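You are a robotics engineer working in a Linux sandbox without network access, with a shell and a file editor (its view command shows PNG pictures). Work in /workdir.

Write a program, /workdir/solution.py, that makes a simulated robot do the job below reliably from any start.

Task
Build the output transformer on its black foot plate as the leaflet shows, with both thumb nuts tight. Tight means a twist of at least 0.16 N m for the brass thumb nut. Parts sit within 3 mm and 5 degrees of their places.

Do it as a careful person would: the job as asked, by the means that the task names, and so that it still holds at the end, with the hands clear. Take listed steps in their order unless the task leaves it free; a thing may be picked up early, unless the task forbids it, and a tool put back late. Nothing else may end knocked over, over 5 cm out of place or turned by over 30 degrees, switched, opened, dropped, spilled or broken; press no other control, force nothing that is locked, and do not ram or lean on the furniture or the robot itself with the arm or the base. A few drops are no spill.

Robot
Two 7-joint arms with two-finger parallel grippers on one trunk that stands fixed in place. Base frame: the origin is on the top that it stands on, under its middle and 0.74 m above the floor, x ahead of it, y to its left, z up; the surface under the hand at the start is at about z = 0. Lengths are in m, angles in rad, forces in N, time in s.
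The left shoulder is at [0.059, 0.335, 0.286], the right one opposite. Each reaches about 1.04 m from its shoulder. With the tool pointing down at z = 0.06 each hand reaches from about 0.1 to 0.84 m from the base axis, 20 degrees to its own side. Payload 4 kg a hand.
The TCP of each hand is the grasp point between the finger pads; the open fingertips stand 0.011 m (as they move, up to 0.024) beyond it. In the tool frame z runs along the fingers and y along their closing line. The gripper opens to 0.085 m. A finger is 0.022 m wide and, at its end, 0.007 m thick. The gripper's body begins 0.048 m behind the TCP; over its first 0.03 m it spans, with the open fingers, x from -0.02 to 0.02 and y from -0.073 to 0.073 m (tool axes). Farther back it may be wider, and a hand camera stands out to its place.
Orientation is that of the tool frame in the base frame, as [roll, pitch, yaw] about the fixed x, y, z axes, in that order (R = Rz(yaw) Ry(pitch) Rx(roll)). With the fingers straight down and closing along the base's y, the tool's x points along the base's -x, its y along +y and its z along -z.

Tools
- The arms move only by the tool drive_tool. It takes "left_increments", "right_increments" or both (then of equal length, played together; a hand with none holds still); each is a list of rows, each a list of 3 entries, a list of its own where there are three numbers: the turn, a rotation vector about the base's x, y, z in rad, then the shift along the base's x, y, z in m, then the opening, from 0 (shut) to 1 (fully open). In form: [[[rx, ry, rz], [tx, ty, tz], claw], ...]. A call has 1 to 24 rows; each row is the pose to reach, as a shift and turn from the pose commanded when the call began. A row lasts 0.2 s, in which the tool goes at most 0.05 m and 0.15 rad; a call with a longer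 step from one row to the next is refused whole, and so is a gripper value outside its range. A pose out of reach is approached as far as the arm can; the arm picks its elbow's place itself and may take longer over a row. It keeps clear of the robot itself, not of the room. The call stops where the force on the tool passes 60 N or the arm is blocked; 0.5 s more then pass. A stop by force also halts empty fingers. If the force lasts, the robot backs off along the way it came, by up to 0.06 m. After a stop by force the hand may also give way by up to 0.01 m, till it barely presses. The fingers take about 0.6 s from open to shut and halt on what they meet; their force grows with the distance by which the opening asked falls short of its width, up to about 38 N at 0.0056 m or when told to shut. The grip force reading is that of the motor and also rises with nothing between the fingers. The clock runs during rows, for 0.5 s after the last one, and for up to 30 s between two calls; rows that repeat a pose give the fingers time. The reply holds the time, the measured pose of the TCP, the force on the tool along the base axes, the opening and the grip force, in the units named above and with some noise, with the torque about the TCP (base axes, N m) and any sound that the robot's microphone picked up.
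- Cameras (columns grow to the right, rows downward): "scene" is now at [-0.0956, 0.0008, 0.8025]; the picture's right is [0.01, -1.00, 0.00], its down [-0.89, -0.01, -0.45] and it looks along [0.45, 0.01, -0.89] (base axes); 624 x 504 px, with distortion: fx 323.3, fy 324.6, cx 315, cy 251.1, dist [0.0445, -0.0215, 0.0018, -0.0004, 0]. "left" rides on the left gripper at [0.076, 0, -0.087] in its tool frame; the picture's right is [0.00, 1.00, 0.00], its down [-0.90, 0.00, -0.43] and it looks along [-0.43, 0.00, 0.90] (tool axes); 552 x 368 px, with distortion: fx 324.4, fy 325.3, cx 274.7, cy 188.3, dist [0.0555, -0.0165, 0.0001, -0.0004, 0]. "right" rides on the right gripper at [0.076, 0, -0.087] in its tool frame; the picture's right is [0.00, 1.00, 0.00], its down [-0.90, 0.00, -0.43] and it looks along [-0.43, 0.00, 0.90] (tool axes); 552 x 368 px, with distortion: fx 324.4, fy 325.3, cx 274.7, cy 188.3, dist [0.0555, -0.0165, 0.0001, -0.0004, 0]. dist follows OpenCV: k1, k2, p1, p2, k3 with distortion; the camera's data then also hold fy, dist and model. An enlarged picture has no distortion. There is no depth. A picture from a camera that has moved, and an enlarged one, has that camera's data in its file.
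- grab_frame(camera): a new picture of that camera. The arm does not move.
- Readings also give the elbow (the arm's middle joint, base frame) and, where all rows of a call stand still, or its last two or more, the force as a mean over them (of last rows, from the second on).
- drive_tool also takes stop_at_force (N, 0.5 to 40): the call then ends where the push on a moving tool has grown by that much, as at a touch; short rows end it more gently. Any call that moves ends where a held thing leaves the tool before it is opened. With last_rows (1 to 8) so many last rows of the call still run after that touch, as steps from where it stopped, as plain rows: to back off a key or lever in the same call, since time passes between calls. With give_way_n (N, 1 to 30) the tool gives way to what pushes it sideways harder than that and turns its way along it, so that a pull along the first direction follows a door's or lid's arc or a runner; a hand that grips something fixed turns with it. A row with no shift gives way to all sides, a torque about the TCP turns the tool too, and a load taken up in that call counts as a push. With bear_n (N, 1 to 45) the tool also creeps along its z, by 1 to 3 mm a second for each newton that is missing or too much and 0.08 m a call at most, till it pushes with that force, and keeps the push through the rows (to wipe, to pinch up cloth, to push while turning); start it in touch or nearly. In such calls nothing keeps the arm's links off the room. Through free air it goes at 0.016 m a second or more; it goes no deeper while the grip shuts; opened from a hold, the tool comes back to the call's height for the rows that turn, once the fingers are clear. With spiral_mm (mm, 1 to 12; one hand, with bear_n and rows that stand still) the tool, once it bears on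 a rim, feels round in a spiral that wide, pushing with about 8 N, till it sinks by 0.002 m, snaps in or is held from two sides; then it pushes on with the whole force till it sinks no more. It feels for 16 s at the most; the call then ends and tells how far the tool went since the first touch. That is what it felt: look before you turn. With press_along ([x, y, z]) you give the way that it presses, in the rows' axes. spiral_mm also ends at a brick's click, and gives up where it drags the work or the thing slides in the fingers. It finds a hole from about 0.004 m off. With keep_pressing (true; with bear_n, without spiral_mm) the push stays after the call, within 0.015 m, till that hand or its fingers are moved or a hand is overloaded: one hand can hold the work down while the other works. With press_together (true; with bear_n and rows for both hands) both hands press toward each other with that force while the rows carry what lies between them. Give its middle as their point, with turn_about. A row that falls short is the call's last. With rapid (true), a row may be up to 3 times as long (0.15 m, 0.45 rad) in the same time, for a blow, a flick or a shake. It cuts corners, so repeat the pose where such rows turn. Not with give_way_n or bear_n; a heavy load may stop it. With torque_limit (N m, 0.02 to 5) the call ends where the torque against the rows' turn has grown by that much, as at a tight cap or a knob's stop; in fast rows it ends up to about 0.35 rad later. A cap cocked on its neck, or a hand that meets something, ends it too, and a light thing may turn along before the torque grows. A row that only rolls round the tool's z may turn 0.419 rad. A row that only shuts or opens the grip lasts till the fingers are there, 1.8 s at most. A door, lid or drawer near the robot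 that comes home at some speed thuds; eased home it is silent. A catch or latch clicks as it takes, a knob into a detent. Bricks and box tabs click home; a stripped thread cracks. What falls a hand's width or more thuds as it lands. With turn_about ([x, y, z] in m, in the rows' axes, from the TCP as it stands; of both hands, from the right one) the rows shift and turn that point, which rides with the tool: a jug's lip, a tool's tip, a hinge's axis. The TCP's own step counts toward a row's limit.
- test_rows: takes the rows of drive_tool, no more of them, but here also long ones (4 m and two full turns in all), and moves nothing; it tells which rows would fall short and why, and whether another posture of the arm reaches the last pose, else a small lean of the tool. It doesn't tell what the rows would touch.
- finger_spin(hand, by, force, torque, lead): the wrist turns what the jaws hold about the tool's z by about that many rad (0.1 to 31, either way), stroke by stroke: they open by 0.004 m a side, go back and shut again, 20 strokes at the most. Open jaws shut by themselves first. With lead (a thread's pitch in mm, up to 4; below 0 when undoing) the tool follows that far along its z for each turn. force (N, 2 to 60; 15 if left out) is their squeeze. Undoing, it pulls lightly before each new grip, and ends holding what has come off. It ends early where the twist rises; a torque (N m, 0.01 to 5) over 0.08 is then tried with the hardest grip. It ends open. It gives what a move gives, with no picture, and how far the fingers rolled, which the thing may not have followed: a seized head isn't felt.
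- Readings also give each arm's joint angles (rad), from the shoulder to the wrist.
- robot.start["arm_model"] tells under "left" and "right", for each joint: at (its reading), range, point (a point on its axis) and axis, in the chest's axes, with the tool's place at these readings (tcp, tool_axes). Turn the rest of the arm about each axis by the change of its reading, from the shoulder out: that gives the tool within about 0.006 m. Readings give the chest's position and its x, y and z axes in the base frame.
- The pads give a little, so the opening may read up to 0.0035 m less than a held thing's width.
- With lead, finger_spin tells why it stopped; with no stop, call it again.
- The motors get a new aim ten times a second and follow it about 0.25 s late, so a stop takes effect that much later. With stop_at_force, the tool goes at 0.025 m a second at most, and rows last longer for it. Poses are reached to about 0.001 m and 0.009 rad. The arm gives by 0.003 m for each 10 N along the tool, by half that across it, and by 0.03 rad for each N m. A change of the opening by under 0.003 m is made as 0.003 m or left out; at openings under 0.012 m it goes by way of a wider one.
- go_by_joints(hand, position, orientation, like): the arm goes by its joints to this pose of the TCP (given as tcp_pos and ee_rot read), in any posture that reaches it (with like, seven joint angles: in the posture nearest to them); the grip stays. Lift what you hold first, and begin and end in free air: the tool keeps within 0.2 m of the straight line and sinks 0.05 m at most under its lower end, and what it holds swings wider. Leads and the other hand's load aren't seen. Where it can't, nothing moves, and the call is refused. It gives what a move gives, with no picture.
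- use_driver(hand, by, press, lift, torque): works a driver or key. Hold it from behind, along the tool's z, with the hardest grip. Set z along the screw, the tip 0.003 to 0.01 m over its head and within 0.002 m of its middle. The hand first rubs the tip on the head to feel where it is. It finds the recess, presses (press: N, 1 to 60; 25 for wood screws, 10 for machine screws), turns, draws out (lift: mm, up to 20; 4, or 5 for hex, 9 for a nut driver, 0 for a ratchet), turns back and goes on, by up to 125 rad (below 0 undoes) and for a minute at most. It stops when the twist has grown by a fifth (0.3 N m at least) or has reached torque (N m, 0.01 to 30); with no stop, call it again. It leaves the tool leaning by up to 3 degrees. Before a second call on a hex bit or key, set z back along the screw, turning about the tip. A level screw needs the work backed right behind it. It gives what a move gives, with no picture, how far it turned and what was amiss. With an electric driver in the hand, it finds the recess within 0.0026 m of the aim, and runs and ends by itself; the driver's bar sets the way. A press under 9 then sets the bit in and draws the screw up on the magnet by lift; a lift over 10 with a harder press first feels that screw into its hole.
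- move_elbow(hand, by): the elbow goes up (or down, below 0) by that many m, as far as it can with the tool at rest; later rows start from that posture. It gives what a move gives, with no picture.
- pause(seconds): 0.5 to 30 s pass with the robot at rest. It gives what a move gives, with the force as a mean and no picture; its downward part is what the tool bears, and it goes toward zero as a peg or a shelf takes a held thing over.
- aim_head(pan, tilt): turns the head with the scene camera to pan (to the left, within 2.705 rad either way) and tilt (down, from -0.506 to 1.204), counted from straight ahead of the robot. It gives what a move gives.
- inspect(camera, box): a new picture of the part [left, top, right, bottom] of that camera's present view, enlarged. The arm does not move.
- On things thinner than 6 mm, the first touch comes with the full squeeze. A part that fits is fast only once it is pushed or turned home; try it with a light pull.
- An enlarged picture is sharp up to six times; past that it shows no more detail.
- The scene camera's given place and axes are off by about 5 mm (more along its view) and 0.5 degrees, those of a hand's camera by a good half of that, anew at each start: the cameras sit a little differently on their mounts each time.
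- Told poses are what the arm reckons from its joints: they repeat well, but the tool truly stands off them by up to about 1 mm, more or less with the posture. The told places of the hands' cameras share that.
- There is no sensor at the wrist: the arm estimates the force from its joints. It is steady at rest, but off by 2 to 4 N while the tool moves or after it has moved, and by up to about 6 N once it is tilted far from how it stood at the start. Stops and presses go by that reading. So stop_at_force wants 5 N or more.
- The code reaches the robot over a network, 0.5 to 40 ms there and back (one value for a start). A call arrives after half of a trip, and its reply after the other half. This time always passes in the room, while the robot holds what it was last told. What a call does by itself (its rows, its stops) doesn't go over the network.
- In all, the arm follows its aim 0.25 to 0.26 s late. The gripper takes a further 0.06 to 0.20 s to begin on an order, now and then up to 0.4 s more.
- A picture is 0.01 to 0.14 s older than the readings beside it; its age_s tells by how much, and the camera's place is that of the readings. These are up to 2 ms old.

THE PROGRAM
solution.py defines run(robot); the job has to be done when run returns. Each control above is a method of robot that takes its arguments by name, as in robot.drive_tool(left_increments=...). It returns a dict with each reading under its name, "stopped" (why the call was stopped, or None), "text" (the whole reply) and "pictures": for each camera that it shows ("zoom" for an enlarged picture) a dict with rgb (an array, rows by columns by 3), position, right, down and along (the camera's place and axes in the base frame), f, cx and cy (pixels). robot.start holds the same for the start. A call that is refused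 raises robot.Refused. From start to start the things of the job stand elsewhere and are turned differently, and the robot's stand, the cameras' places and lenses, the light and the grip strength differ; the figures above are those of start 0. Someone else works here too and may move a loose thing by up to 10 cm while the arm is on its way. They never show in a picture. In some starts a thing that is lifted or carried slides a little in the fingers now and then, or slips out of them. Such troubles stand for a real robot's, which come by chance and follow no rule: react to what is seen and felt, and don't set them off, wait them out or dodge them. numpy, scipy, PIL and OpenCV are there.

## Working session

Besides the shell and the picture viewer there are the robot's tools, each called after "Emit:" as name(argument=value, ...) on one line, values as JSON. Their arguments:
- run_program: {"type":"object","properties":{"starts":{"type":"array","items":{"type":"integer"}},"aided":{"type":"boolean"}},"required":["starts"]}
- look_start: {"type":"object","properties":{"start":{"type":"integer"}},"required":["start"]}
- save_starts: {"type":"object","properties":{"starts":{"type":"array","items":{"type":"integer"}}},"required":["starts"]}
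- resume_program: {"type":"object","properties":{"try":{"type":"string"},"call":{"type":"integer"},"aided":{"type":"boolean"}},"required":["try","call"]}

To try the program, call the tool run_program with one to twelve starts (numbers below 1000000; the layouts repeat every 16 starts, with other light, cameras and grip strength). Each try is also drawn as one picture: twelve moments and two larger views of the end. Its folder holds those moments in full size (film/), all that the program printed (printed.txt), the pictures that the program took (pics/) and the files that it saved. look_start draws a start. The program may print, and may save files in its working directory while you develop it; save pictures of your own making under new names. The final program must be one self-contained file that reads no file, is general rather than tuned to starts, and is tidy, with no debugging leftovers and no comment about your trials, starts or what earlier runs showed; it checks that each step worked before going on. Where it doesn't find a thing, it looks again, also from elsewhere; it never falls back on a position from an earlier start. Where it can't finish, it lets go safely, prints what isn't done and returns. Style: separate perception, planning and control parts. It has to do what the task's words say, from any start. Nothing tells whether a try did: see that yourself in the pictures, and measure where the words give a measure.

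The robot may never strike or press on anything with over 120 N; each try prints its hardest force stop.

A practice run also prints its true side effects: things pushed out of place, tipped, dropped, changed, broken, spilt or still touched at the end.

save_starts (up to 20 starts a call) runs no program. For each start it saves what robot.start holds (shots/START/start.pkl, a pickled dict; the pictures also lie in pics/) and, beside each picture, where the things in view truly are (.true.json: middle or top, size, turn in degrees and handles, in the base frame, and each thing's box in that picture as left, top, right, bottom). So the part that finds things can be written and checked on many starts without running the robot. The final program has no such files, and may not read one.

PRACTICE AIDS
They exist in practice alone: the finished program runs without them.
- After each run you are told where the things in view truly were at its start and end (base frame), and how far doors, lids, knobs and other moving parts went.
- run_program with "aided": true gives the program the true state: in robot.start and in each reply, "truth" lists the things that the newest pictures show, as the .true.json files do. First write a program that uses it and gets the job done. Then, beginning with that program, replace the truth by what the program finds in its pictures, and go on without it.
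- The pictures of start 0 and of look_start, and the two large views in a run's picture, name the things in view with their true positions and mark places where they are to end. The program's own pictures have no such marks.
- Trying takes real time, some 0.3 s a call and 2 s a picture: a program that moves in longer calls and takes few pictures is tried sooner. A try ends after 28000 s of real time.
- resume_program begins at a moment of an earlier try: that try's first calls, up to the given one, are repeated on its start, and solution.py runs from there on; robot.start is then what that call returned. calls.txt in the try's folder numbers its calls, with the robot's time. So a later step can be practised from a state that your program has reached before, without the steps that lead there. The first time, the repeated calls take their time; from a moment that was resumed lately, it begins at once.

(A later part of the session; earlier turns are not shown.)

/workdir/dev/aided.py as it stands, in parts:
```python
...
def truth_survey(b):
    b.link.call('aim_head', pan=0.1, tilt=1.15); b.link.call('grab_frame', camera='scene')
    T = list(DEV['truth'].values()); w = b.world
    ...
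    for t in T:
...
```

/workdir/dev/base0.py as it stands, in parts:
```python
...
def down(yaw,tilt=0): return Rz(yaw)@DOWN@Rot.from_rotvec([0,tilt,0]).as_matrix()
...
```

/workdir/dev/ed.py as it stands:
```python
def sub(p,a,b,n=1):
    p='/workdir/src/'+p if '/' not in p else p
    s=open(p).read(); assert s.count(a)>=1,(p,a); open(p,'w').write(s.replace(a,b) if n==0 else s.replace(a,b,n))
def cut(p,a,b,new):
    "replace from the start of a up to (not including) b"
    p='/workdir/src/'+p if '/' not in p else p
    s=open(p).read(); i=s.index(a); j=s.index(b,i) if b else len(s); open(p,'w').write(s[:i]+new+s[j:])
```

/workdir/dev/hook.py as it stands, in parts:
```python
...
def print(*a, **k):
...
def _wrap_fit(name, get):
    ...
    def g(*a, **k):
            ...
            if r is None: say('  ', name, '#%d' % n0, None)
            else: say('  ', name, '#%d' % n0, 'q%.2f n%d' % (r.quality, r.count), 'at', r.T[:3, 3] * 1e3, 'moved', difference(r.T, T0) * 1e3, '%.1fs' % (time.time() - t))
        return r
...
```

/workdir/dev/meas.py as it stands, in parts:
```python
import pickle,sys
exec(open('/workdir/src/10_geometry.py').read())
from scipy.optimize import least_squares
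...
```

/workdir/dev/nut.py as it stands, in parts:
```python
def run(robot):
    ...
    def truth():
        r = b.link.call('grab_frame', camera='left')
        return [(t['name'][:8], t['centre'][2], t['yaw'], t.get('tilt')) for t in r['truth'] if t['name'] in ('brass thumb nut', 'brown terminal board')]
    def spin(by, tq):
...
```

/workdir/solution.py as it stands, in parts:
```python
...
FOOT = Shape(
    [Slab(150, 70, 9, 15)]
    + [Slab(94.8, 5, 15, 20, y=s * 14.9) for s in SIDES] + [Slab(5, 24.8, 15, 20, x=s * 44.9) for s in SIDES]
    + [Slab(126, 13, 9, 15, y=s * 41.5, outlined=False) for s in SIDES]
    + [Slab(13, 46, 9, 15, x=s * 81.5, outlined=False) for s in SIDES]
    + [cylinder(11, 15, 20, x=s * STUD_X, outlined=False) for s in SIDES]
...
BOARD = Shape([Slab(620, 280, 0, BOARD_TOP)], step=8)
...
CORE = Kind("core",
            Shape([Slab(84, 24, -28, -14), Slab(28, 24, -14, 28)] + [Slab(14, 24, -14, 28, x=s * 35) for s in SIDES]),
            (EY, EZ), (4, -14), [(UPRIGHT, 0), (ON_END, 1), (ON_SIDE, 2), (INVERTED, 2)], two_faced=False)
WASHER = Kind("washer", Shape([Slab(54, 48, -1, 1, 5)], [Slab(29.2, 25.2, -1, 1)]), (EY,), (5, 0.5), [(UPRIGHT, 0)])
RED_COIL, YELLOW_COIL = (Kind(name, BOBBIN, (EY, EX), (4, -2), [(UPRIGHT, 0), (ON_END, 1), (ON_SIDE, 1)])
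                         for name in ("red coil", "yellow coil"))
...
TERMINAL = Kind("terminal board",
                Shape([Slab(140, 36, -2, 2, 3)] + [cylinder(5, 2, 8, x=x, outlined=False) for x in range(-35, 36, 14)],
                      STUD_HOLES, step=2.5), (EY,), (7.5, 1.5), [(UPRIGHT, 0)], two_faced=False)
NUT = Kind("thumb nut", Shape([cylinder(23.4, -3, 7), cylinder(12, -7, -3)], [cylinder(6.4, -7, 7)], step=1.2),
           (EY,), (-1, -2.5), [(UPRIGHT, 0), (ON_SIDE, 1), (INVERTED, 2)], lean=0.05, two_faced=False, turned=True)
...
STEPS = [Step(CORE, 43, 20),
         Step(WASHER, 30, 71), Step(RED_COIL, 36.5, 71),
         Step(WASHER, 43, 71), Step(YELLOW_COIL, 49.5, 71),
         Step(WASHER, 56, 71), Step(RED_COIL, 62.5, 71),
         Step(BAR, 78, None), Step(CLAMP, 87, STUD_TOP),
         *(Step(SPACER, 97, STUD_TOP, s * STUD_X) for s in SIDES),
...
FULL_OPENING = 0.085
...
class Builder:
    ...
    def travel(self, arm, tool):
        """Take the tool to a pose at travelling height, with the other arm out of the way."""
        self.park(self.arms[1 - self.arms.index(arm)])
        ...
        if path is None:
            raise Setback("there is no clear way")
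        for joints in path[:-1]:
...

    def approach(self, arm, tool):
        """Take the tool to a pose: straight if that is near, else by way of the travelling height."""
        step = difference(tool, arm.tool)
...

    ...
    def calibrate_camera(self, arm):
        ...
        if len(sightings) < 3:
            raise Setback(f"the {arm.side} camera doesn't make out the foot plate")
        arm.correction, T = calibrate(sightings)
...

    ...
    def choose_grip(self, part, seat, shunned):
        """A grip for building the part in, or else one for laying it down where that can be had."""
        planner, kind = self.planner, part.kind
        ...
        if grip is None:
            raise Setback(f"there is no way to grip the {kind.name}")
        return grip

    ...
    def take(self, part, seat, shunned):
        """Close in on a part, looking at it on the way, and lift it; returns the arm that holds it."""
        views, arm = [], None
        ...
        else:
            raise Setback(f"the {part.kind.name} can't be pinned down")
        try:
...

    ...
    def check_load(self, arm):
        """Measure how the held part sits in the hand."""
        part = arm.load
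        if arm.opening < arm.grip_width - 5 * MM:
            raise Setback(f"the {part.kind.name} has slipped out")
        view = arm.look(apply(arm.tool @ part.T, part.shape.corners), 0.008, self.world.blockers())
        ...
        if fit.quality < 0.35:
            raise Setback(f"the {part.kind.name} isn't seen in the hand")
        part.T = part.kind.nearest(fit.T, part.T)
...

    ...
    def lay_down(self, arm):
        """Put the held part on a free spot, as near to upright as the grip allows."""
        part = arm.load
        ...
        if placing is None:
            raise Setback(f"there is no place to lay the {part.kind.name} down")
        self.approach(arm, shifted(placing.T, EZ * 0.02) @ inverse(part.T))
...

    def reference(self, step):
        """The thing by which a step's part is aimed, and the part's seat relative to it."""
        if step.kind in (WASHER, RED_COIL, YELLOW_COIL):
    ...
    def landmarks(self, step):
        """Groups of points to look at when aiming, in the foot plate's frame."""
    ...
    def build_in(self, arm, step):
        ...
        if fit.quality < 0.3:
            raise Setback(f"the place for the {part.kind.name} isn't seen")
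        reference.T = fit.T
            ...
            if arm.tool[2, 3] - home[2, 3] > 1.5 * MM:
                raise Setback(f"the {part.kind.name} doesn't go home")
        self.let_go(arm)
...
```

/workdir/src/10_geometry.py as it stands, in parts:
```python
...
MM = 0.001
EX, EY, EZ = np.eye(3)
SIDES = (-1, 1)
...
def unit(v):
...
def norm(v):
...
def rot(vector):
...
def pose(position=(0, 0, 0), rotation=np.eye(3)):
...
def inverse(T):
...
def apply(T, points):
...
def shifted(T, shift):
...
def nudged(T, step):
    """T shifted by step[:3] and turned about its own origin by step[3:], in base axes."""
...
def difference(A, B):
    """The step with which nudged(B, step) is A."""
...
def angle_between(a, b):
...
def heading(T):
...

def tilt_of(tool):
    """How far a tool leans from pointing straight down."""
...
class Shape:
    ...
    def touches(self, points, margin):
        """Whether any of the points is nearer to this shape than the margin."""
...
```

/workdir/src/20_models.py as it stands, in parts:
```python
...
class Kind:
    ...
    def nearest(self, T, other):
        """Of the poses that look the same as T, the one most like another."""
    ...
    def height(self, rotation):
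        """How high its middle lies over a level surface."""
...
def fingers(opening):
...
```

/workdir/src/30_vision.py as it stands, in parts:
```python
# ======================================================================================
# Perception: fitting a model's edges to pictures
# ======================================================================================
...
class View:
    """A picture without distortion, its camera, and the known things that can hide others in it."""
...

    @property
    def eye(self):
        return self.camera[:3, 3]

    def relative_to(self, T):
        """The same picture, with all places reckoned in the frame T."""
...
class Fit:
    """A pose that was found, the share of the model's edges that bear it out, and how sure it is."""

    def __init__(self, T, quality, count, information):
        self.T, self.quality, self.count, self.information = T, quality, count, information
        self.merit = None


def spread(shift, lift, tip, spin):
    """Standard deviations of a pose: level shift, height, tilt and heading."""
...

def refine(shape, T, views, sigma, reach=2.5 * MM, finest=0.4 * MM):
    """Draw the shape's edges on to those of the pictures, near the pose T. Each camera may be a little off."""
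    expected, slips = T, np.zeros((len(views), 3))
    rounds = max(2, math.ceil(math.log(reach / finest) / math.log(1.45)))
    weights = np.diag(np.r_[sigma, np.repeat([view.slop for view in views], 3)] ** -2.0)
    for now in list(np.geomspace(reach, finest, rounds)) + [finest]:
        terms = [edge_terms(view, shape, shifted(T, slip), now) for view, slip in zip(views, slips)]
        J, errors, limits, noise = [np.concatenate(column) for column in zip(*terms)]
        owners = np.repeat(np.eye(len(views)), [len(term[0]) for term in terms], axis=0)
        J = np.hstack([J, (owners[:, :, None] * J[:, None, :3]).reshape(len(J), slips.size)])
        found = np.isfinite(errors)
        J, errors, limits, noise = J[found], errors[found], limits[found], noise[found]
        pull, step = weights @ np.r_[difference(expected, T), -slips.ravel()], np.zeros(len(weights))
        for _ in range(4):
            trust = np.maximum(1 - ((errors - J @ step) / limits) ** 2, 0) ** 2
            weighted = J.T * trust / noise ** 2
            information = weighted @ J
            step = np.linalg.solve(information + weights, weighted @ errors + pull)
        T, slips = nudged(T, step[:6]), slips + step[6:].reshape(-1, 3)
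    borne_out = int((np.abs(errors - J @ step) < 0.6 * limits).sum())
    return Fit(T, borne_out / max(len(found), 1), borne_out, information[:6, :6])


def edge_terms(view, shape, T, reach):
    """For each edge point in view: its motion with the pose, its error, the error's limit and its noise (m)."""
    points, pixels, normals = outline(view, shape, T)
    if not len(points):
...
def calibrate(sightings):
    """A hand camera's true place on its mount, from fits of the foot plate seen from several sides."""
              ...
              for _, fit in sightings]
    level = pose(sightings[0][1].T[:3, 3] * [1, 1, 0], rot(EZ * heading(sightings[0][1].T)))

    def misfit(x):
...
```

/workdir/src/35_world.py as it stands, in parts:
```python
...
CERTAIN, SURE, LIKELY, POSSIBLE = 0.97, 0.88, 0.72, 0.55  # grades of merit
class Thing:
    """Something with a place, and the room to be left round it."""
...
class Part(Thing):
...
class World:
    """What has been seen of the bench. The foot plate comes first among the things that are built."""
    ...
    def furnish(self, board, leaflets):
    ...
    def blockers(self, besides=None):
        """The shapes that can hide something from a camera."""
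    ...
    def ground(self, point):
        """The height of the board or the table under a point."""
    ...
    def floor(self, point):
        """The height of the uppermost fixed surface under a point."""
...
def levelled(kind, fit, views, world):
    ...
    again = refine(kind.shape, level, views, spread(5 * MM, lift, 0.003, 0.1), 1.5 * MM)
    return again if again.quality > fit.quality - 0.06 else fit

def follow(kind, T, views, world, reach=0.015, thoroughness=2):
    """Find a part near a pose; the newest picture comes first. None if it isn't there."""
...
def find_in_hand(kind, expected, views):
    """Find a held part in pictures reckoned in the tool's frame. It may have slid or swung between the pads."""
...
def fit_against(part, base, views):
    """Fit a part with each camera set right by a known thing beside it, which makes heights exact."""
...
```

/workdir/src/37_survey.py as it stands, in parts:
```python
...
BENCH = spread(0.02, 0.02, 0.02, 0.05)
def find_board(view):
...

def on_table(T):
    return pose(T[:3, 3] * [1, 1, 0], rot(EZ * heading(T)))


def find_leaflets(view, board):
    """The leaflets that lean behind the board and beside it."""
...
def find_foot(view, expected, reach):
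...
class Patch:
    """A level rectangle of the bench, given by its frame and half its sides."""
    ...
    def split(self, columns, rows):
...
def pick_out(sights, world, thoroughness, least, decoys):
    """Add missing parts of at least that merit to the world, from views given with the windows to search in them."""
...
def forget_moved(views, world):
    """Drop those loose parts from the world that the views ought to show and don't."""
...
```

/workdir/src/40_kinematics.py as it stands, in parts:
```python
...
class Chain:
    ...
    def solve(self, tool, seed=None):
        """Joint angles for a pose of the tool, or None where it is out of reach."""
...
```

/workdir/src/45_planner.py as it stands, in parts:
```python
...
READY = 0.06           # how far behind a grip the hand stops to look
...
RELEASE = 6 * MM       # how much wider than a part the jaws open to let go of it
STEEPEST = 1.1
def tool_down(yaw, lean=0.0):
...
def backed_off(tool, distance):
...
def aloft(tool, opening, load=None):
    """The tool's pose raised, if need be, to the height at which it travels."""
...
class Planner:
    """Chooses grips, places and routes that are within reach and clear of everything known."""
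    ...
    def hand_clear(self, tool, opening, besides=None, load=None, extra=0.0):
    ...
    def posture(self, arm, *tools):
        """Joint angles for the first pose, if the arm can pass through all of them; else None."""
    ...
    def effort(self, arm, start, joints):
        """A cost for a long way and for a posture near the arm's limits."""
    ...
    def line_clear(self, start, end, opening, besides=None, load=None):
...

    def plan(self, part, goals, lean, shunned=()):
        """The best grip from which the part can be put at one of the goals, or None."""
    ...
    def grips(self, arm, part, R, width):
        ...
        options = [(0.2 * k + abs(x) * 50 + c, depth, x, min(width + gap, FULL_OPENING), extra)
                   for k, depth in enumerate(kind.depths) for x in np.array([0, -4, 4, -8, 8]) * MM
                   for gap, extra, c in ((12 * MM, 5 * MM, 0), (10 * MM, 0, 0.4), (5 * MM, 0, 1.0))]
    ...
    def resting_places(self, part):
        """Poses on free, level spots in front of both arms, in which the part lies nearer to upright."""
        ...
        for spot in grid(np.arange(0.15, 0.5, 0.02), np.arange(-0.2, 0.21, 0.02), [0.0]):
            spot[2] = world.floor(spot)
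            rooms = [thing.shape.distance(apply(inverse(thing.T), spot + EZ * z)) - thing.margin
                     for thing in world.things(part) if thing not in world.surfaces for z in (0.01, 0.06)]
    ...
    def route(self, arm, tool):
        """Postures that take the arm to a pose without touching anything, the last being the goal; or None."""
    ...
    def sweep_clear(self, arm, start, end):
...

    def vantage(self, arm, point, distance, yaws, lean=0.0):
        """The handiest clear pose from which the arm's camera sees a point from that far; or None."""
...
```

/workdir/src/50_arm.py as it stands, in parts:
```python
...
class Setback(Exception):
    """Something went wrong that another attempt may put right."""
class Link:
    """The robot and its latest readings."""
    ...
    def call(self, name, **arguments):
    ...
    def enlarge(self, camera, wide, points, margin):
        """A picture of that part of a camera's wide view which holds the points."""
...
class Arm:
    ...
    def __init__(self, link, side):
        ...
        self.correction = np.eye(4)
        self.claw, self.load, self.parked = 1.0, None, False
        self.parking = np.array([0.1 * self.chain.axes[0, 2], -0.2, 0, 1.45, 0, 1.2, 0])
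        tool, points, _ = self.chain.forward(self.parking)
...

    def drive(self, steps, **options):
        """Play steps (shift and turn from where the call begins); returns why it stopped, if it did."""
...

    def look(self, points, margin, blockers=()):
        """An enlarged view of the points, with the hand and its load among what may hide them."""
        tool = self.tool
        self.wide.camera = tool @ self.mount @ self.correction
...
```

```bash
cd /workdir && python - <<'E'
exec(open('/workdir/dev/ed.py').read())
p='30_vision.py'
cut(p,"def refine(","\n\ndef edge_terms",'''def refine(shape, T, views, sigma, reach=2.5 * MM, finest=0.4 * MM):
    """Draw the shape's edges on to those of the pictures, near the pose T. Each camera may be a little off."""
    expected, slips = T, np.zeros((len(views), 3))
    rounds = max(2, math.ceil(math.log(reach / finest) / math.log(1.45)))
    weights = np.diag(np.r_[sigma, np.repeat([view.slop for view in views], 3)] ** -2.0)
    for now in list(np.geomspace(reach, finest, rounds)) + [finest]:
        terms = [edge_terms(view, shape, shifted(T, slip), now) for view, slip in zip(views, slips)]
        J, errors, limits, noise = [np.concatenate(column) for column in zip(*terms)]
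        owners = np.repeat(np.eye(len(views)), [len(term[0]) for term in terms], axis=0)
        J = np.hstack([J, (owners[:, :, None] * J[:, None, :3]).reshape(len(J), slips.size)])
        errors = np.nan_to_num(errors, nan=1.0)
        pull, step = weights @ np.r_[difference(expected, T), -slips.ravel()], np.zeros(len(weights))
        for _ in range(4):
            trust = np.maximum(1 - ((errors - J @ step) / limits) ** 2, 0) ** 2
            weighted = J.T * trust / noise ** 2
            information = weighted @ J
            step = np.linalg.solve(information + weights, weighted @ errors + pull)
        T, slips = nudged(T, step[:6]), slips + step[6:].reshape(-1, 3)
    borne_out = np.abs(errors - J @ step) < 0.6 * limits
    quality, ends = borne_out.sum() / max(len(J), 1), np.abs(J[:, :3] @ T[:3, 0]) > 0.6
    if ends.sum() > 15:
        quality = min(quality, borne_out[ends].mean() + 0.35)
    return Fit(T, float(quality), information[:6, :6])
''')
sub(p,'''    def __init__(self, T, quality, count, information):
        self.T, self.quality, self.count, self.information = T, quality, count, information
        self.merit = None
''','''    def __init__(self, T, quality, information):
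        self.T, self.quality, self.information, self.merit = T, quality, information, None
''')
sub(p,'''    """A pose that was found, the share of the model's edges that bear it out, and how sure it is."""''','''    """A pose that was found, the share of the model's edges (its ends above all) that bear it out, and how sure it is."""''')
sub(p,"    level = pose(sightings[0][1].T[:3, 3] * [1, 1, 0], rot(EZ * heading(sightings[0][1].T)))\n","    level = on_table(sightings[0][1].T)\n")
cut('37_survey.py',"def on_table","def find_leaflets","")
sub('10_geometry.py',"def tilt_of(tool):",'''def on_table(T):
    return pose(T[:3, 3] * [1, 1, 0], rot(EZ * heading(T)))


def tilt_of(tool):''')
sub('35_world.py',"    return again if again.quality > fit.quality - 0.06 else fit","    return again if again.quality > fit.quality - (0.15 if fit.T[2, 3] < height - 2 * MM else 0.06) else fit")
p='45_planner.py'
sub(p,"def plan(self, part, goals, lean, shunned=()):","def plan(self, part, goals, lean, shunned):")
sub(p,'''for x in np.array([0, -4, 4, -8, 8]) * MM''','''for x in np.array([0] if kind is NUT else [0, -4, 4, -8, 8]) * MM''')
sub(p,"            spot[2] = world.floor(spot)\n","            spot[2] = world.ground(spot)\n")
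cut(p,"    def vantage(",None,'''    def vantage(self, arm, point, distance, yaws, leans):
        """The handiest clear pose from which the arm's camera sees a point from that far; or None."""
        options = []
        for yaw, lean in itertools.product(yaws, leans):
            R = tool_down(yaw, lean)
            sight = arm.mount[:3, 3] + distance * unit([-0.35, 0, 1])
            tool = aloft(pose(point - R @ sight, R), arm.opening)
            joints = self.posture(arm, tool)
            if joints is not None:
                slant = angle_between(apply(tool, arm.mount[:3, 3]) - point, EZ)
                options.append((self.effort(arm, arm.joints, joints) + 0.5 * slant ** 2, tool))
        return next((tool for _, tool in sorted(options, key=lambda item: item[0])
                     if self.hand_clear(tool, arm.opening, extra=0.015)), None)

    def aside(self, arm, tool, side):
        """A clear pose a little to the side of this one, for a view from another angle."""
        for distance in side * np.array([0.045, -0.045, 0.02, -0.02]):
            beside = shifted(tool, unit(tool[:3, 1] * [1, 1, 0]) * distance)
            if self.posture(arm, beside) is not None and self.hand_clear(beside, FULL_OPENING, extra=0.01):
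                return beside
        return tool
''')
p='50_arm.py'
sub(p,"        self.claw, self.load, self.parked = 1.0, None, False\n","        self.claw, self.load, self.load_width, self.parked = 1.0, None, 0.0, False\n")
sub(p,'''    def drive(self, steps''','''    @property
    def lost_load(self):
        return self.load is not None and self.opening < self.load_width - 5 * MM

    def drive(self, steps''')
sub(p,'''    def look(self, points, margin, blockers=()):
        """An enlarged view of the points, with the hand and its load among what may hide them."""
''','''    def look(self, points, margin, blockers):
        """An enlarged view of the points, with the fingers among what may hide them."""
''')
sub('/workdir/dev/hook.py',"'q%.2f n%d' % (r.quality, r.count)","'q%.2f' % r.quality + ('' if r.merit is None else ' m%.2f' % r.merit)")
E
cat > src/55_pilot.py <<'E'


# ======================================================================================
# Control: getting about and looking around
# ======================================================================================

class Pilot:
    """Takes the hands about the bench, one at a time, without touching anything."""

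    def __init__(self, robot):
        self.link = Link(robot)
        self.arms = [Arm(self.link, side) for side in ("left", "right")]
        self.world = World([arm.chain.shoulder for arm in self.arms])
        self.planner = Planner(self.world, self.arms)

    def unfold(self):
        for arm in self.arms:
            arm.move(shifted(arm.tool, [-0.04, 0, max(0.0, 0.38 - arm.tool[2, 3])]))
        self.park_both()

    def rise(self, arm):
        high = aloft(arm.tool, arm.opening, arm.load)
        if high[2, 3] > arm.tool[2, 3] + 2 * MM:
            arm.move(high)

    def park(self, arm):
        if not arm.parked:
            self.rise(arm)
            joints = np.r_[arm.parking[:6], np.clip(arm.joints[6], -2.8, 2.8)]
            if arm.tool[2, 3] < 0.3:
                raised = self.planner.raised(arm, arm.joints, 0.32 - arm.tool[2, 3], 0.1)
                if raised is not None and not self.planner.sweep_clear(arm, arm.joints, joints):
                    arm.swing_to(raised)
            arm.swing_to(joints)
            arm.parked = True

    def park_both(self):
        for arm in self.arms:
            self.park(arm)

    def travel(self, arm, tool):
        """Take the tool to a pose at travelling height, with the other arm out of the way."""
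        self.park(self.arms[1 - self.arms.index(arm)])
        self.rise(arm)
        path = self.planner.route(arm, tool)
        if path is None and not arm.parked:
            self.park(arm)
            path = self.planner.route(arm, tool)
        if path is None:
            raise Setback("there is no clear way")
        for joints in path[:-1]:
            arm.swing_to(joints)
        arm.swing_to(path[-1], tool)

    def approach(self, arm, tool):
        """Take the tool to a pose: straight if that is near, else by way of the travelling height."""
        step = difference(tool, arm.tool)
        if (norm(step[:3]) > 0.16 or norm(step[3:]) > 0.12 or abs(arm.joints[2]) > 0.3
                or not self.planner.line_clear(pose(arm.tool[:3, 3], tool[:3, :3]), tool, arm.opening, load=arm.load)):
            self.travel(arm, aloft(tool, arm.opening, arm.load))
        if norm(difference(tool, arm.tool)[:3]) > 2.5 * MM:
            arm.move(tool)

    def look(self, arm, points, margin, besides=None):
        """A hand camera's view of the points, in which everything known but one thing counts as in the way."""
        load = [(arm.load.shape, arm.tool @ arm.load.T)] if arm.load else []
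        return arm.look(points, margin, self.world.blockers(besides) + load)


class Scout:
    """Finds the bench and the parts on it, with the head's camera and with those of the hands."""

    def __init__(self, pilot):
        self.pilot, self.link, self.world = pilot, pilot.link, pilot.world
        self.correction, self.decoys = np.eye(4), []

    def head_view(self):
        return View(self.link.call("grab_frame", camera="scene")["pictures"]["scene"], self.correction)

    def find_bench(self):
        """Find the kit board, the leaflets and the foot plate, and learn how each camera truly sits."""
        world = self.world
        for pan, tilt in ((0.1, 1.1), (0.5, 1.05), (-0.3, 1.05), (0.1, 0.9), (0.3, 1.2)):
            self.link.call("aim_head", pan=pan, tilt=tilt)
            board = find_board(self.head_view())
            if board is None:
                continue
            self.link.call("aim_head", pan=0.5 * math.atan2(board[1, 3], 0.4), tilt=min(tilt + 0.05, 1.2))
            wide = self.align_head(board)
            close = self.link.enlarge("scene", wide, apply(board @ FOOT_POCKET, FOOT.corners), 0.03)
            foot = find_foot(View(close, self.correction), board @ FOOT_POCKET, 0.025)
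            if foot is not None and world.leaflets:
                break
        else:
            raise Setback("the kit board with its foot plate and leaflet isn't seen")
        world.foot = Thing(FOOT, on_table(foot.T))
        world.built.append(world.foot)
        for arm in self.pilot.arms:
            self.calibrate_hand(arm)
        self.pilot.park_both()
        self.align_head(world.foot.T @ inverse(FOOT_POCKET))

    def align_head(self, board):
        """Set the head's camera right by the board, given its place, and note the furniture round it."""
        wide = self.head_view()
        wide.camera = board @ inverse(refine(BOARD, board, [wide], BENCH, 0.015, 0.003).T) @ wide.camera
        self.correction = inverse(wide.told) @ wide.camera
        self.world.furnish(board, find_leaflets(wide, board) or [leaflet.T for leaflet in self.world.leaflets])
        return wide

    def calibrate_hand(self, arm):
        """Look at the foot plate from several sides to learn how a hand's camera truly sits."""
        foot, sightings = self.world.foot, []
        middle = apply(foot.T, EZ * 0.05)
        outward = math.atan2(*(middle - arm.chain.shoulder)[1::-1])
        for yaw, lean, distance in ((1.1, 0, 0.3), (2.0, 0.25, 0.26), (3.1, -0.2, 0.28), (4.2, 0.1, 0.25), (5.1, -0.1, 0.3),
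                                    (3.7, 0, 0.32), (2.6, 0, 0.24), (1.5, -0.15, 0.28)):
            tool = self.pilot.planner.vantage(arm, middle, distance, outward + yaw + np.array([0, -0.3, 0.3]), [lean])
            if tool is not None and len(sightings) < 5:
                self.pilot.travel(arm, tool)
                view = self.pilot.look(arm, apply(foot.T, FOOT.corners), 0.008, foot)
                fit = find_foot(view, foot.T, 0.02)
                if fit is not None:
                    sightings.append((view, fit))
        if len(sightings) < 3:
            raise Setback(f"the {arm.side} camera doesn't make out the foot plate")
        arm.correction, T = calibrate(sightings)
        for view, _ in sightings:
            view.camera = view.told @ arm.correction
        arm.correction, foot.T = calibrate([(view, refine(FOOT, T, [view], BENCH, 1.5 * MM, 0.5 * MM))
                                            for view, _ in sightings])

    def from_head(self, tiles):
        """Enlarged views of tiles of the bench, each with its windows, taken with both arms drawn back."""
        self.pilot.park_both()
        wide = self.head_view()
        return [(View(self.link.enlarge("scene", wide, tile.corners, 0.05), self.correction), tile.split(3, 2))
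                for tile in tiles]

    def from_hand(self, tile):
        """The same of one tile, from whichever hand can get over it."""
        pilot = self.pilot
        for arm in sorted(pilot.arms, key=lambda arm: norm(arm.chain.shoulder - tile.middle)):
            tool = pilot.planner.vantage(arm, tile.middle, 0.38, np.arange(0, 6.2, math.pi / 6), (-0.5, -0.25, 0, 0.25, 0.5))
            if tool is not None and pilot.planner.route(arm, tool) is not None:
                pilot.travel(arm, tool)
                arm.set_jaws(FULL_OPENING)
                return [(pilot.look(arm, quarter.corners, 0.05), quarter.split(2, 2)) for quarter in tile.split(2, 2)]
        return []

    def search(self, wanted):
        """Search ever more widely and thoroughly, for as long as wanted() holds."""
        world = self.world
        middle = world.board.T @ pose([0, -0.075, 0])
        tiles = Patch(middle, (0.42, 0.345)).split(3, 3)
        sights = self.from_head(tiles)
        forget_moved([view for view, _ in sights], world)
        for thoroughness, least in ((0, SURE), (1, SURE)):
            pick_out(sights, world, thoroughness, least, self.decoys)
        hidden = sorted(tiles, key=lambda tile: min(norm(tile.middle - base.T[:3, 3] * [3, 1.4, 0]) for base in world.bases))
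        for tile in hidden:
            if wanted():
                close = self.from_hand(tile)
                for thoroughness, least in ((0, SURE), (1, SURE)):
                    pick_out(close, world, thoroughness, least, [])
                sights += close
        if wanted():
            pick_out(sights, world, 2, LIKELY, self.decoys)

    def find(self, kind):
        """The loose part of a kind that lies nearest to the foot plate."""
        def parts():
            return [part for part in self.world.loose if part.kind is kind]

        if not parts():
            self.search(lambda: not parts())
        if not parts():
            raise Setback(f"no {kind.name} is seen")
        return min(parts(), key=lambda part: len(part.failed_grips) + norm(part.T[:3, 3] - self.world.foot.T[:3, 3]))
E
cat > src/60_builder.py <<'E'


# ======================================================================================
# Control: handling one part
# ======================================================================================

TOUCH = 7  # N


class Handler:
    """Takes parts up, keeps track of how they sit in the hand, and puts them down."""

    def __init__(self, pilot, scout):
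        self.pilot, self.scout, self.planner, self.world = pilot, scout, pilot.planner, pilot.world

    def choose_grip(self, part, seat):
        """A grip for building the part in, or else one for laying it down where that can be had."""
        planner, kind = self.planner, part.kind
        for shunned in (part.failed_grips, [])[:1 + bool(part.failed_grips)]:
            grip = (planner.plan(part, [seat], kind.lean, shunned)
                    or planner.plan(part, planner.resting_places(part), STEEPEST, shunned))
            if grip:
                return grip
        self.world.loose.remove(part)
        raise Setback(f"there is no way to grip the {kind.name}")

    def sight(self, arm, part, earlier):
        """Look at a loose part and correct its pose; returns the views that show it where it is now, if any."""
        view = self.pilot.look(arm, apply(part.T, part.shape.corners), 0.012 if earlier else 0.02, part)
        fit = follow(part.kind, part.T, [view], self.world)
        if fit is None or (fit.merit < LIKELY and not (earlier and norm(fit.T[:3, 3] - part.T[:3, 3]) < 4 * MM)):
            return []
        both = follow(part.kind, fit.T, [view, *earlier], self.world, 0.004, 2 * part.kind.turned) if earlier else None
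        if both is not None and both.quality > fit.quality - 0.15:
            part.T = both.T
            return [view, *earlier]
        part.T = fit.T
        return [view]

    def take(self, part, seat):
        """Close in on a part, looking at it on the way, and lift it; returns the arm that holds it."""
        views, arm, misses = [], None, 0
        for _ in range(8):
            grip, planned = self.choose_grip(part, seat), part.T
            views, arm = views if grip.arm is arm else [], grip.arm
            ready, near = backed_off(grip.tool, READY), bool(views)
            if near:
                if not self.planner.hand_clear(ready, arm.opening):
                    arm.set_jaws(grip.opening)
                self.pilot.approach(arm, ready)
            else:
                self.pilot.travel(arm, self.planner.aside(arm, aloft(ready, FULL_OPENING), SIDES[misses]))
                arm.set_jaws(FULL_OPENING)
            views = self.sight(arm, part, views[:2])
            misses += not views
            if misses == 2:
                self.world.loose.remove(part)
                self.scout.decoys.append(part)
                raise Setback(f"the {part.kind.name} isn't where it was seen")
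            tool = part.T @ inverse(planned) @ grip.tool
            if (near and len(views) > 1 and norm(difference(part.T, planned) * [1, 1, 1, 0.04, 0.04, 0.04]) < 4 * MM
                    and self.planner.hand_clear(tool, grip.opening, part, extra=-0.5 * MM)
                    and self.planner.hand_clear(shifted(tool, EZ * 0.4 * MM), grip.width, part, extra=-0.5 * MM)):
                part.failed_grips.append(grip)
                self.grasp(arm, part, tool, grip)
                part.failed_grips.clear()
                return arm
        raise Setback(f"the {part.kind.name} can't be pinned down")

    def grasp(self, arm, part, tool, grip):
        kind, ready = part.kind, arm.tool
        arm.claw = grip.opening / FULL_OPENING
        arm.move(backed_off(tool, 0.03), 0.08)
        if arm.glide(tool, 0.025, stop_at_force=TOUCH + 2) and norm(difference(tool, arm.tool)[:3]) > 2 * MM:
            arm.glide(ready)
            raise Setback(f"the fingers met something over the {kind.name}")
        if kind.thin and part.T[2, 3] < self.world.ground(part.T[:3, 3]) + 4 * MM:
            arm.set_jaws(grip.width + 4 * MM)
            arm.glide(backed_off(tool, -5 * MM), 0.005, stop_at_force=TOUCH)
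        arm.set_jaws(0)
        if not -4 * MM < arm.opening - grip.width < 2 * MM:
            arm.set_jaws(max(grip.opening, arm.opening + RELEASE))
            arm.glide(ready)
            raise Setback(f"the jaws didn't close on the {kind.name}")
        self.world.loose.remove(part)
        part.T = inverse(arm.tool) @ part.T
        part.T[1, 3] = 0
        arm.load, arm.load_width = part, grip.width
        arm.move(shifted(arm.tool, EZ * 0.02), 0.05)
        self.pilot.rise(arm)
        self.check_load(arm)

    def check_load(self, arm):
        """Measure how the held part sits in the hand."""
        part = arm.load
        if arm.lost_load:
            raise Setback(f"the {part.kind.name} has slipped out")
        view = arm.look(apply(arm.tool @ part.T, part.shape.corners), 0.008, self.world.blockers())
        fit = find_in_hand(part.kind, part.T, [view.relative_to(arm.tool)])
        if fit.quality < 0.45:
            raise Setback(f"the {part.kind.name} isn't seen in the hand")
        part.T = part.kind.nearest(fit.T, part.T)

    def let_go(self, arm):
        part, arm.load = arm.load, None
        part.T = arm.tool @ part.T
        arm.set_jaws(arm.load_width + RELEASE)
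        arm.move(shifted(arm.tool, EZ * 0.02), 0.05)
        self.pilot.rise(arm)

    def lay_down(self, arm):
        """Put the held part on a free spot, as near to upright as the grip allows."""
        part = arm.load
        in_air = Part(part.kind, arm.tool @ part.T)
        placing = self.planner.placing(arm, arm.joints, in_air, part.T, arm.load_width,
                                       self.planner.resting_places(in_air), STEEPEST)
        if placing is None:
            placing = self.planner.dumping(arm, in_air)
        if placing is None:
            raise Setback(f"there is no place to lay the {part.kind.name} down")
        self.pilot.approach(arm, shifted(placing.T, EZ * 0.04) @ inverse(part.T))
        low = shifted(placing.T, EZ * (placing.drop - 0.5 * MM)) @ inverse(part.T)
        if not arm.glide(shifted(low, EZ * 0.008), 0.025, stop_at_force=TOUCH):
            arm.glide(low, 0.01, stop_at_force=TOUCH)
        self.world.loose.append(part)
        self.let_go(arm)
        part.T = placing.T


# ======================================================================================
# Control: building the transformer
# ======================================================================================

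ATTEMPTS = 12
HOVER = 2.5 * MM  # over the guide's top, where the aim is checked for the last time
STAGE = 2.5 * MM  # the way down between two checks of the aim
ON_FOOT = spread(2 * MM, 1.5 * MM, 0.003, 0.01)
NUT_PLAY = 0.9 * MM    # left under the first nut until the second is on, or the clamp would tip
TIGHT_TORQUE = 0.45    # N m as the arm estimates it, which may be 0.2 more than the true twist


class Builder:
    """Goes through the steps of the leaflet."""

    def __init__(self, pilot, scout):
        self.pilot, self.scout, self.planner, self.world = pilot, scout, pilot.planner, pilot.world
        self.handler = Handler(pilot, scout)
        self.wrenches = {}  # for each nut on its stud: the arm that turns it, and its tool's pose relative to the nut

    def holder(self):
        return next((arm for arm in self.pilot.arms if arm.load), None)

    def do_step(self, step):
        """Build one part in, starting afresh from what is seen and felt after each setback."""
        done, tries = len(self.world.built) + 1, 0
        for _ in range(ATTEMPTS):
            try:
                arm = self.holder()
                if arm is None:
                    reference, seat = self.reference(step)
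                    arm, tries = self.handler.take(self.scout.find(step.kind), reference.T @ seat), 0
                tries += 1
                if tries > 3 or not self.build_in(arm, step, feel=tries > 1):
                    self.handler.lay_down(arm)
            except Setback as setback:
                print(f"Setback: {setback}")
                self.recover()
            if len(self.world.built) == done:
                return
        raise Setback(f"the {step.kind.name} can't be built in")

    def recover(self):
        """Draw the hands up, and give a part up as lost if it is no longer between the fingers."""
        for arm in self.pilot.arms:
            if arm.lost_load:
                arm.load = None
            if not arm.parked:
                arm.glide(aloft(arm.tool, arm.opening, arm.load), 0.05)

    def reference(self, step):
        """The thing by which a step's part is aimed, and the part's seat relative to it."""
        if step.kind in (WASHER, RED_COIL, YELLOW_COIL):
            return self.world.built[1], inverse(STEPS[0].seat) @ step.seat
        return self.world.foot, step.seat

    def view_place(self, arm, step, tool, besides, groups, margin=0.012):
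        """Views of groups of points on the foot plate, from either side of the tool's line of approach."""
        views = []
        for k, points in enumerate(groups):
            points = apply(self.world.foot.T, points)
            for side in SIDES[::1 - 2 * k]:
                sight = tool[:3, :3] @ unit([-0.22, 0.24 * side, 1])
                eye, middle = apply(tool, arm.mount[:3, 3]), points.mean(axis=0)
                self.pilot.approach(arm, shifted(tool, middle + sight * (eye[2] - middle[2]) / sight[2] - eye))
                views.append(self.pilot.look(arm, points, margin, besides))
        return views

    def build_in(self, arm, step, feel):
        """Aim the held part at its place, put it there and check it; False if the grip doesn't allow that."""
        part, world = arm.load, self.world
        reference, seat = self.reference(step)
        placing = self.planner.placing(arm, arm.joints, part, part.T, arm.load_width, [reference.T @ seat], part.kind.lean)
        if placing is None:
            return False
        seat = inverse(reference.T) @ placing.T
        high = aloft(placing.T @ inverse(part.T), arm.opening, part)
        fit = refine(reference.shape, reference.T, self.view_place(arm, step, high, reference, step.landmarks), ON_FOOT)
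        if fit.quality < 0.3:
            raise Setback(f"the place for the {part.kind.name} isn't seen")
        reference.T = fit.T
        seat = reference.T @ seat
        self.aim(arm, shifted(seat, EZ * (step.travel + HOVER)))
        if step.kind is NUT:
            self.start_nut(arm, step, seat)
        else:
            self.slide_home(arm, step, shifted(seat, EZ * (placing.drop or -0.3 * MM)), feel)
            self.handler.let_go(arm)
            self.check_seat(arm, step, part, seat)
        part.margin = 0.0
        world.built.append(part)
        return True

    def aim(self, arm, entry):
        """Bring the held part to a pose in stages, measuring each time how it sits in the hand."""
        part, holds = arm.load, []
        self.handler.check_load(arm)
        arm.move(aloft(entry @ inverse(part.T), arm.opening, part))
        arm.move(shifted(entry, EZ * 3 * STAGE) @ inverse(part.T))
        for k, gain in ((2, 1.0), (1, 0.8), (0, 0.6)):
            self.handler.check_load(arm)
            holds = [T for T in holds if norm(difference(T, part.T)[:3]) < 0.7 * MM] + [part.T]
            part.T = nudged(part.T, np.mean([difference(T, part.T) for T in holds], axis=0))
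            gain = gain if len(holds) > 1 else 1.0
            step_down = difference(shifted(entry, EZ * k * STAGE) @ inverse(part.T), arm.tool)
            if arm.drive([step_down * [gain, gain, 1, gain, gain, gain]]):
                raise Setback(f"the {part.kind.name} was stopped over its place")

    def slide_home(self, arm, step, home, feel):
        """Lower the aimed part, slowly on to its guide; feel round for the way in if asked to."""
        part = arm.load
        home = home @ inverse(part.T)
        entered = shifted(home, EZ * max(0.0, arm.tool[2, 3] - home[2, 3] - HOVER - 0.006))
        arm.glide(entered, 0.008, stop_at_force=TOUCH)
        if feel and step.travel and arm.tool[2, 3] > entered[2, 3] + 2 * MM and not arm.lost_load:
            arm.drive([np.zeros(6)] * 2, bear_n=TOUCH, spiral_mm=2, press_along=[0, 0, -1])
            home[:2, 3] = arm.tool[:2, 3]
        if arm.tool[2, 3] < entered[2, 3] + 2 * MM and arm.tool[2, 3] > home[2, 3] + 0.5 * MM:
            arm.glide(home, 0.02, stop_at_force=TOUCH + 5 * feel)
        if arm.lost_load or arm.tool[2, 3] > home[2, 3] + 1.8 * MM:
            raise Setback(f"the {part.kind.name} doesn't go home")

    def check_seat(self, arm, step, part, seat):
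        """See that a part lies where it should; if it doesn't, it counts as loose again."""
        arm.set_jaws(FULL_OPENING)
        part.T = seat
        views = self.view_place(arm, step, arm.tool, part, step.landmarks[:1])
        fit = refine(part.shape, seat, views, spread(2 * MM, 2 * MM, 0.02, 0.03))
        print("   seated", part.kind.name, round(fit.quality, 2), difference(fit.T, part.T) * 1000)
        if fit.quality < 0.65 * part.kind.clarity or not step.admits(seat, fit.T):
            fit = find_near_seat(part.kind, seat, views)
            if fit is None or not step.admits(seat, fit.T):
                if fit is not None:
                    part.T = fit.T
                    self.world.loose.append(part)
                raise Setback(f"the {part.kind.name} doesn't sit right")
        if step.kind is CORE:
            part.T = fit.T

    # ---- the thumb nuts

    def start_nut(self, arm, step, seat):
        """Set the aimed nut on its stud and run it down until it all but touches."""
        nut = arm.load
        arm.glide(shifted(seat, EZ * 0.003) @ inverse(nut.T), 0.005, stop_at_force=5)
        if arm.lost_load:
            raise Setback("the thumb nut has slipped out")
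        self.wrenches[step] = (arm, nut, seat, arm.tool @ inverse(shifted(seat, EZ * ((arm.tool @ nut.T)[2, 3] - seat[2, 3]))))
        nut.T, arm.load = arm.tool @ nut.T, None
        self.spin(step, 3.5, 0.25)
        for _ in range(5):
            gap = self.nut_gap(step)
            if gap < NUT_PLAY + 0.5 * MM:
                return
            self.regrip(step)
            self.spin(step, min(4.0, (gap - NUT_PLAY) / (PITCH * MM)), 0.25)
        raise Setback("the thumb nut doesn't run down")

    def nut_gap(self, step):
        """Measure how far a nut stands over the terminal board."""
        arm, nut, seat, hold = self.wrenches[step]
        board = next(part for part in self.world.built[1:] if part.kind is TERMINAL)
        arm.set_jaws(FULL_OPENING)
        high = aloft(hold @ nut.T, FULL_OPENING)
        fit = fit_against(nut, board, self.view_place(arm, step, high, nut, step.landmarks, 0.022))
        return fit
E
```

```text
(no output)
```

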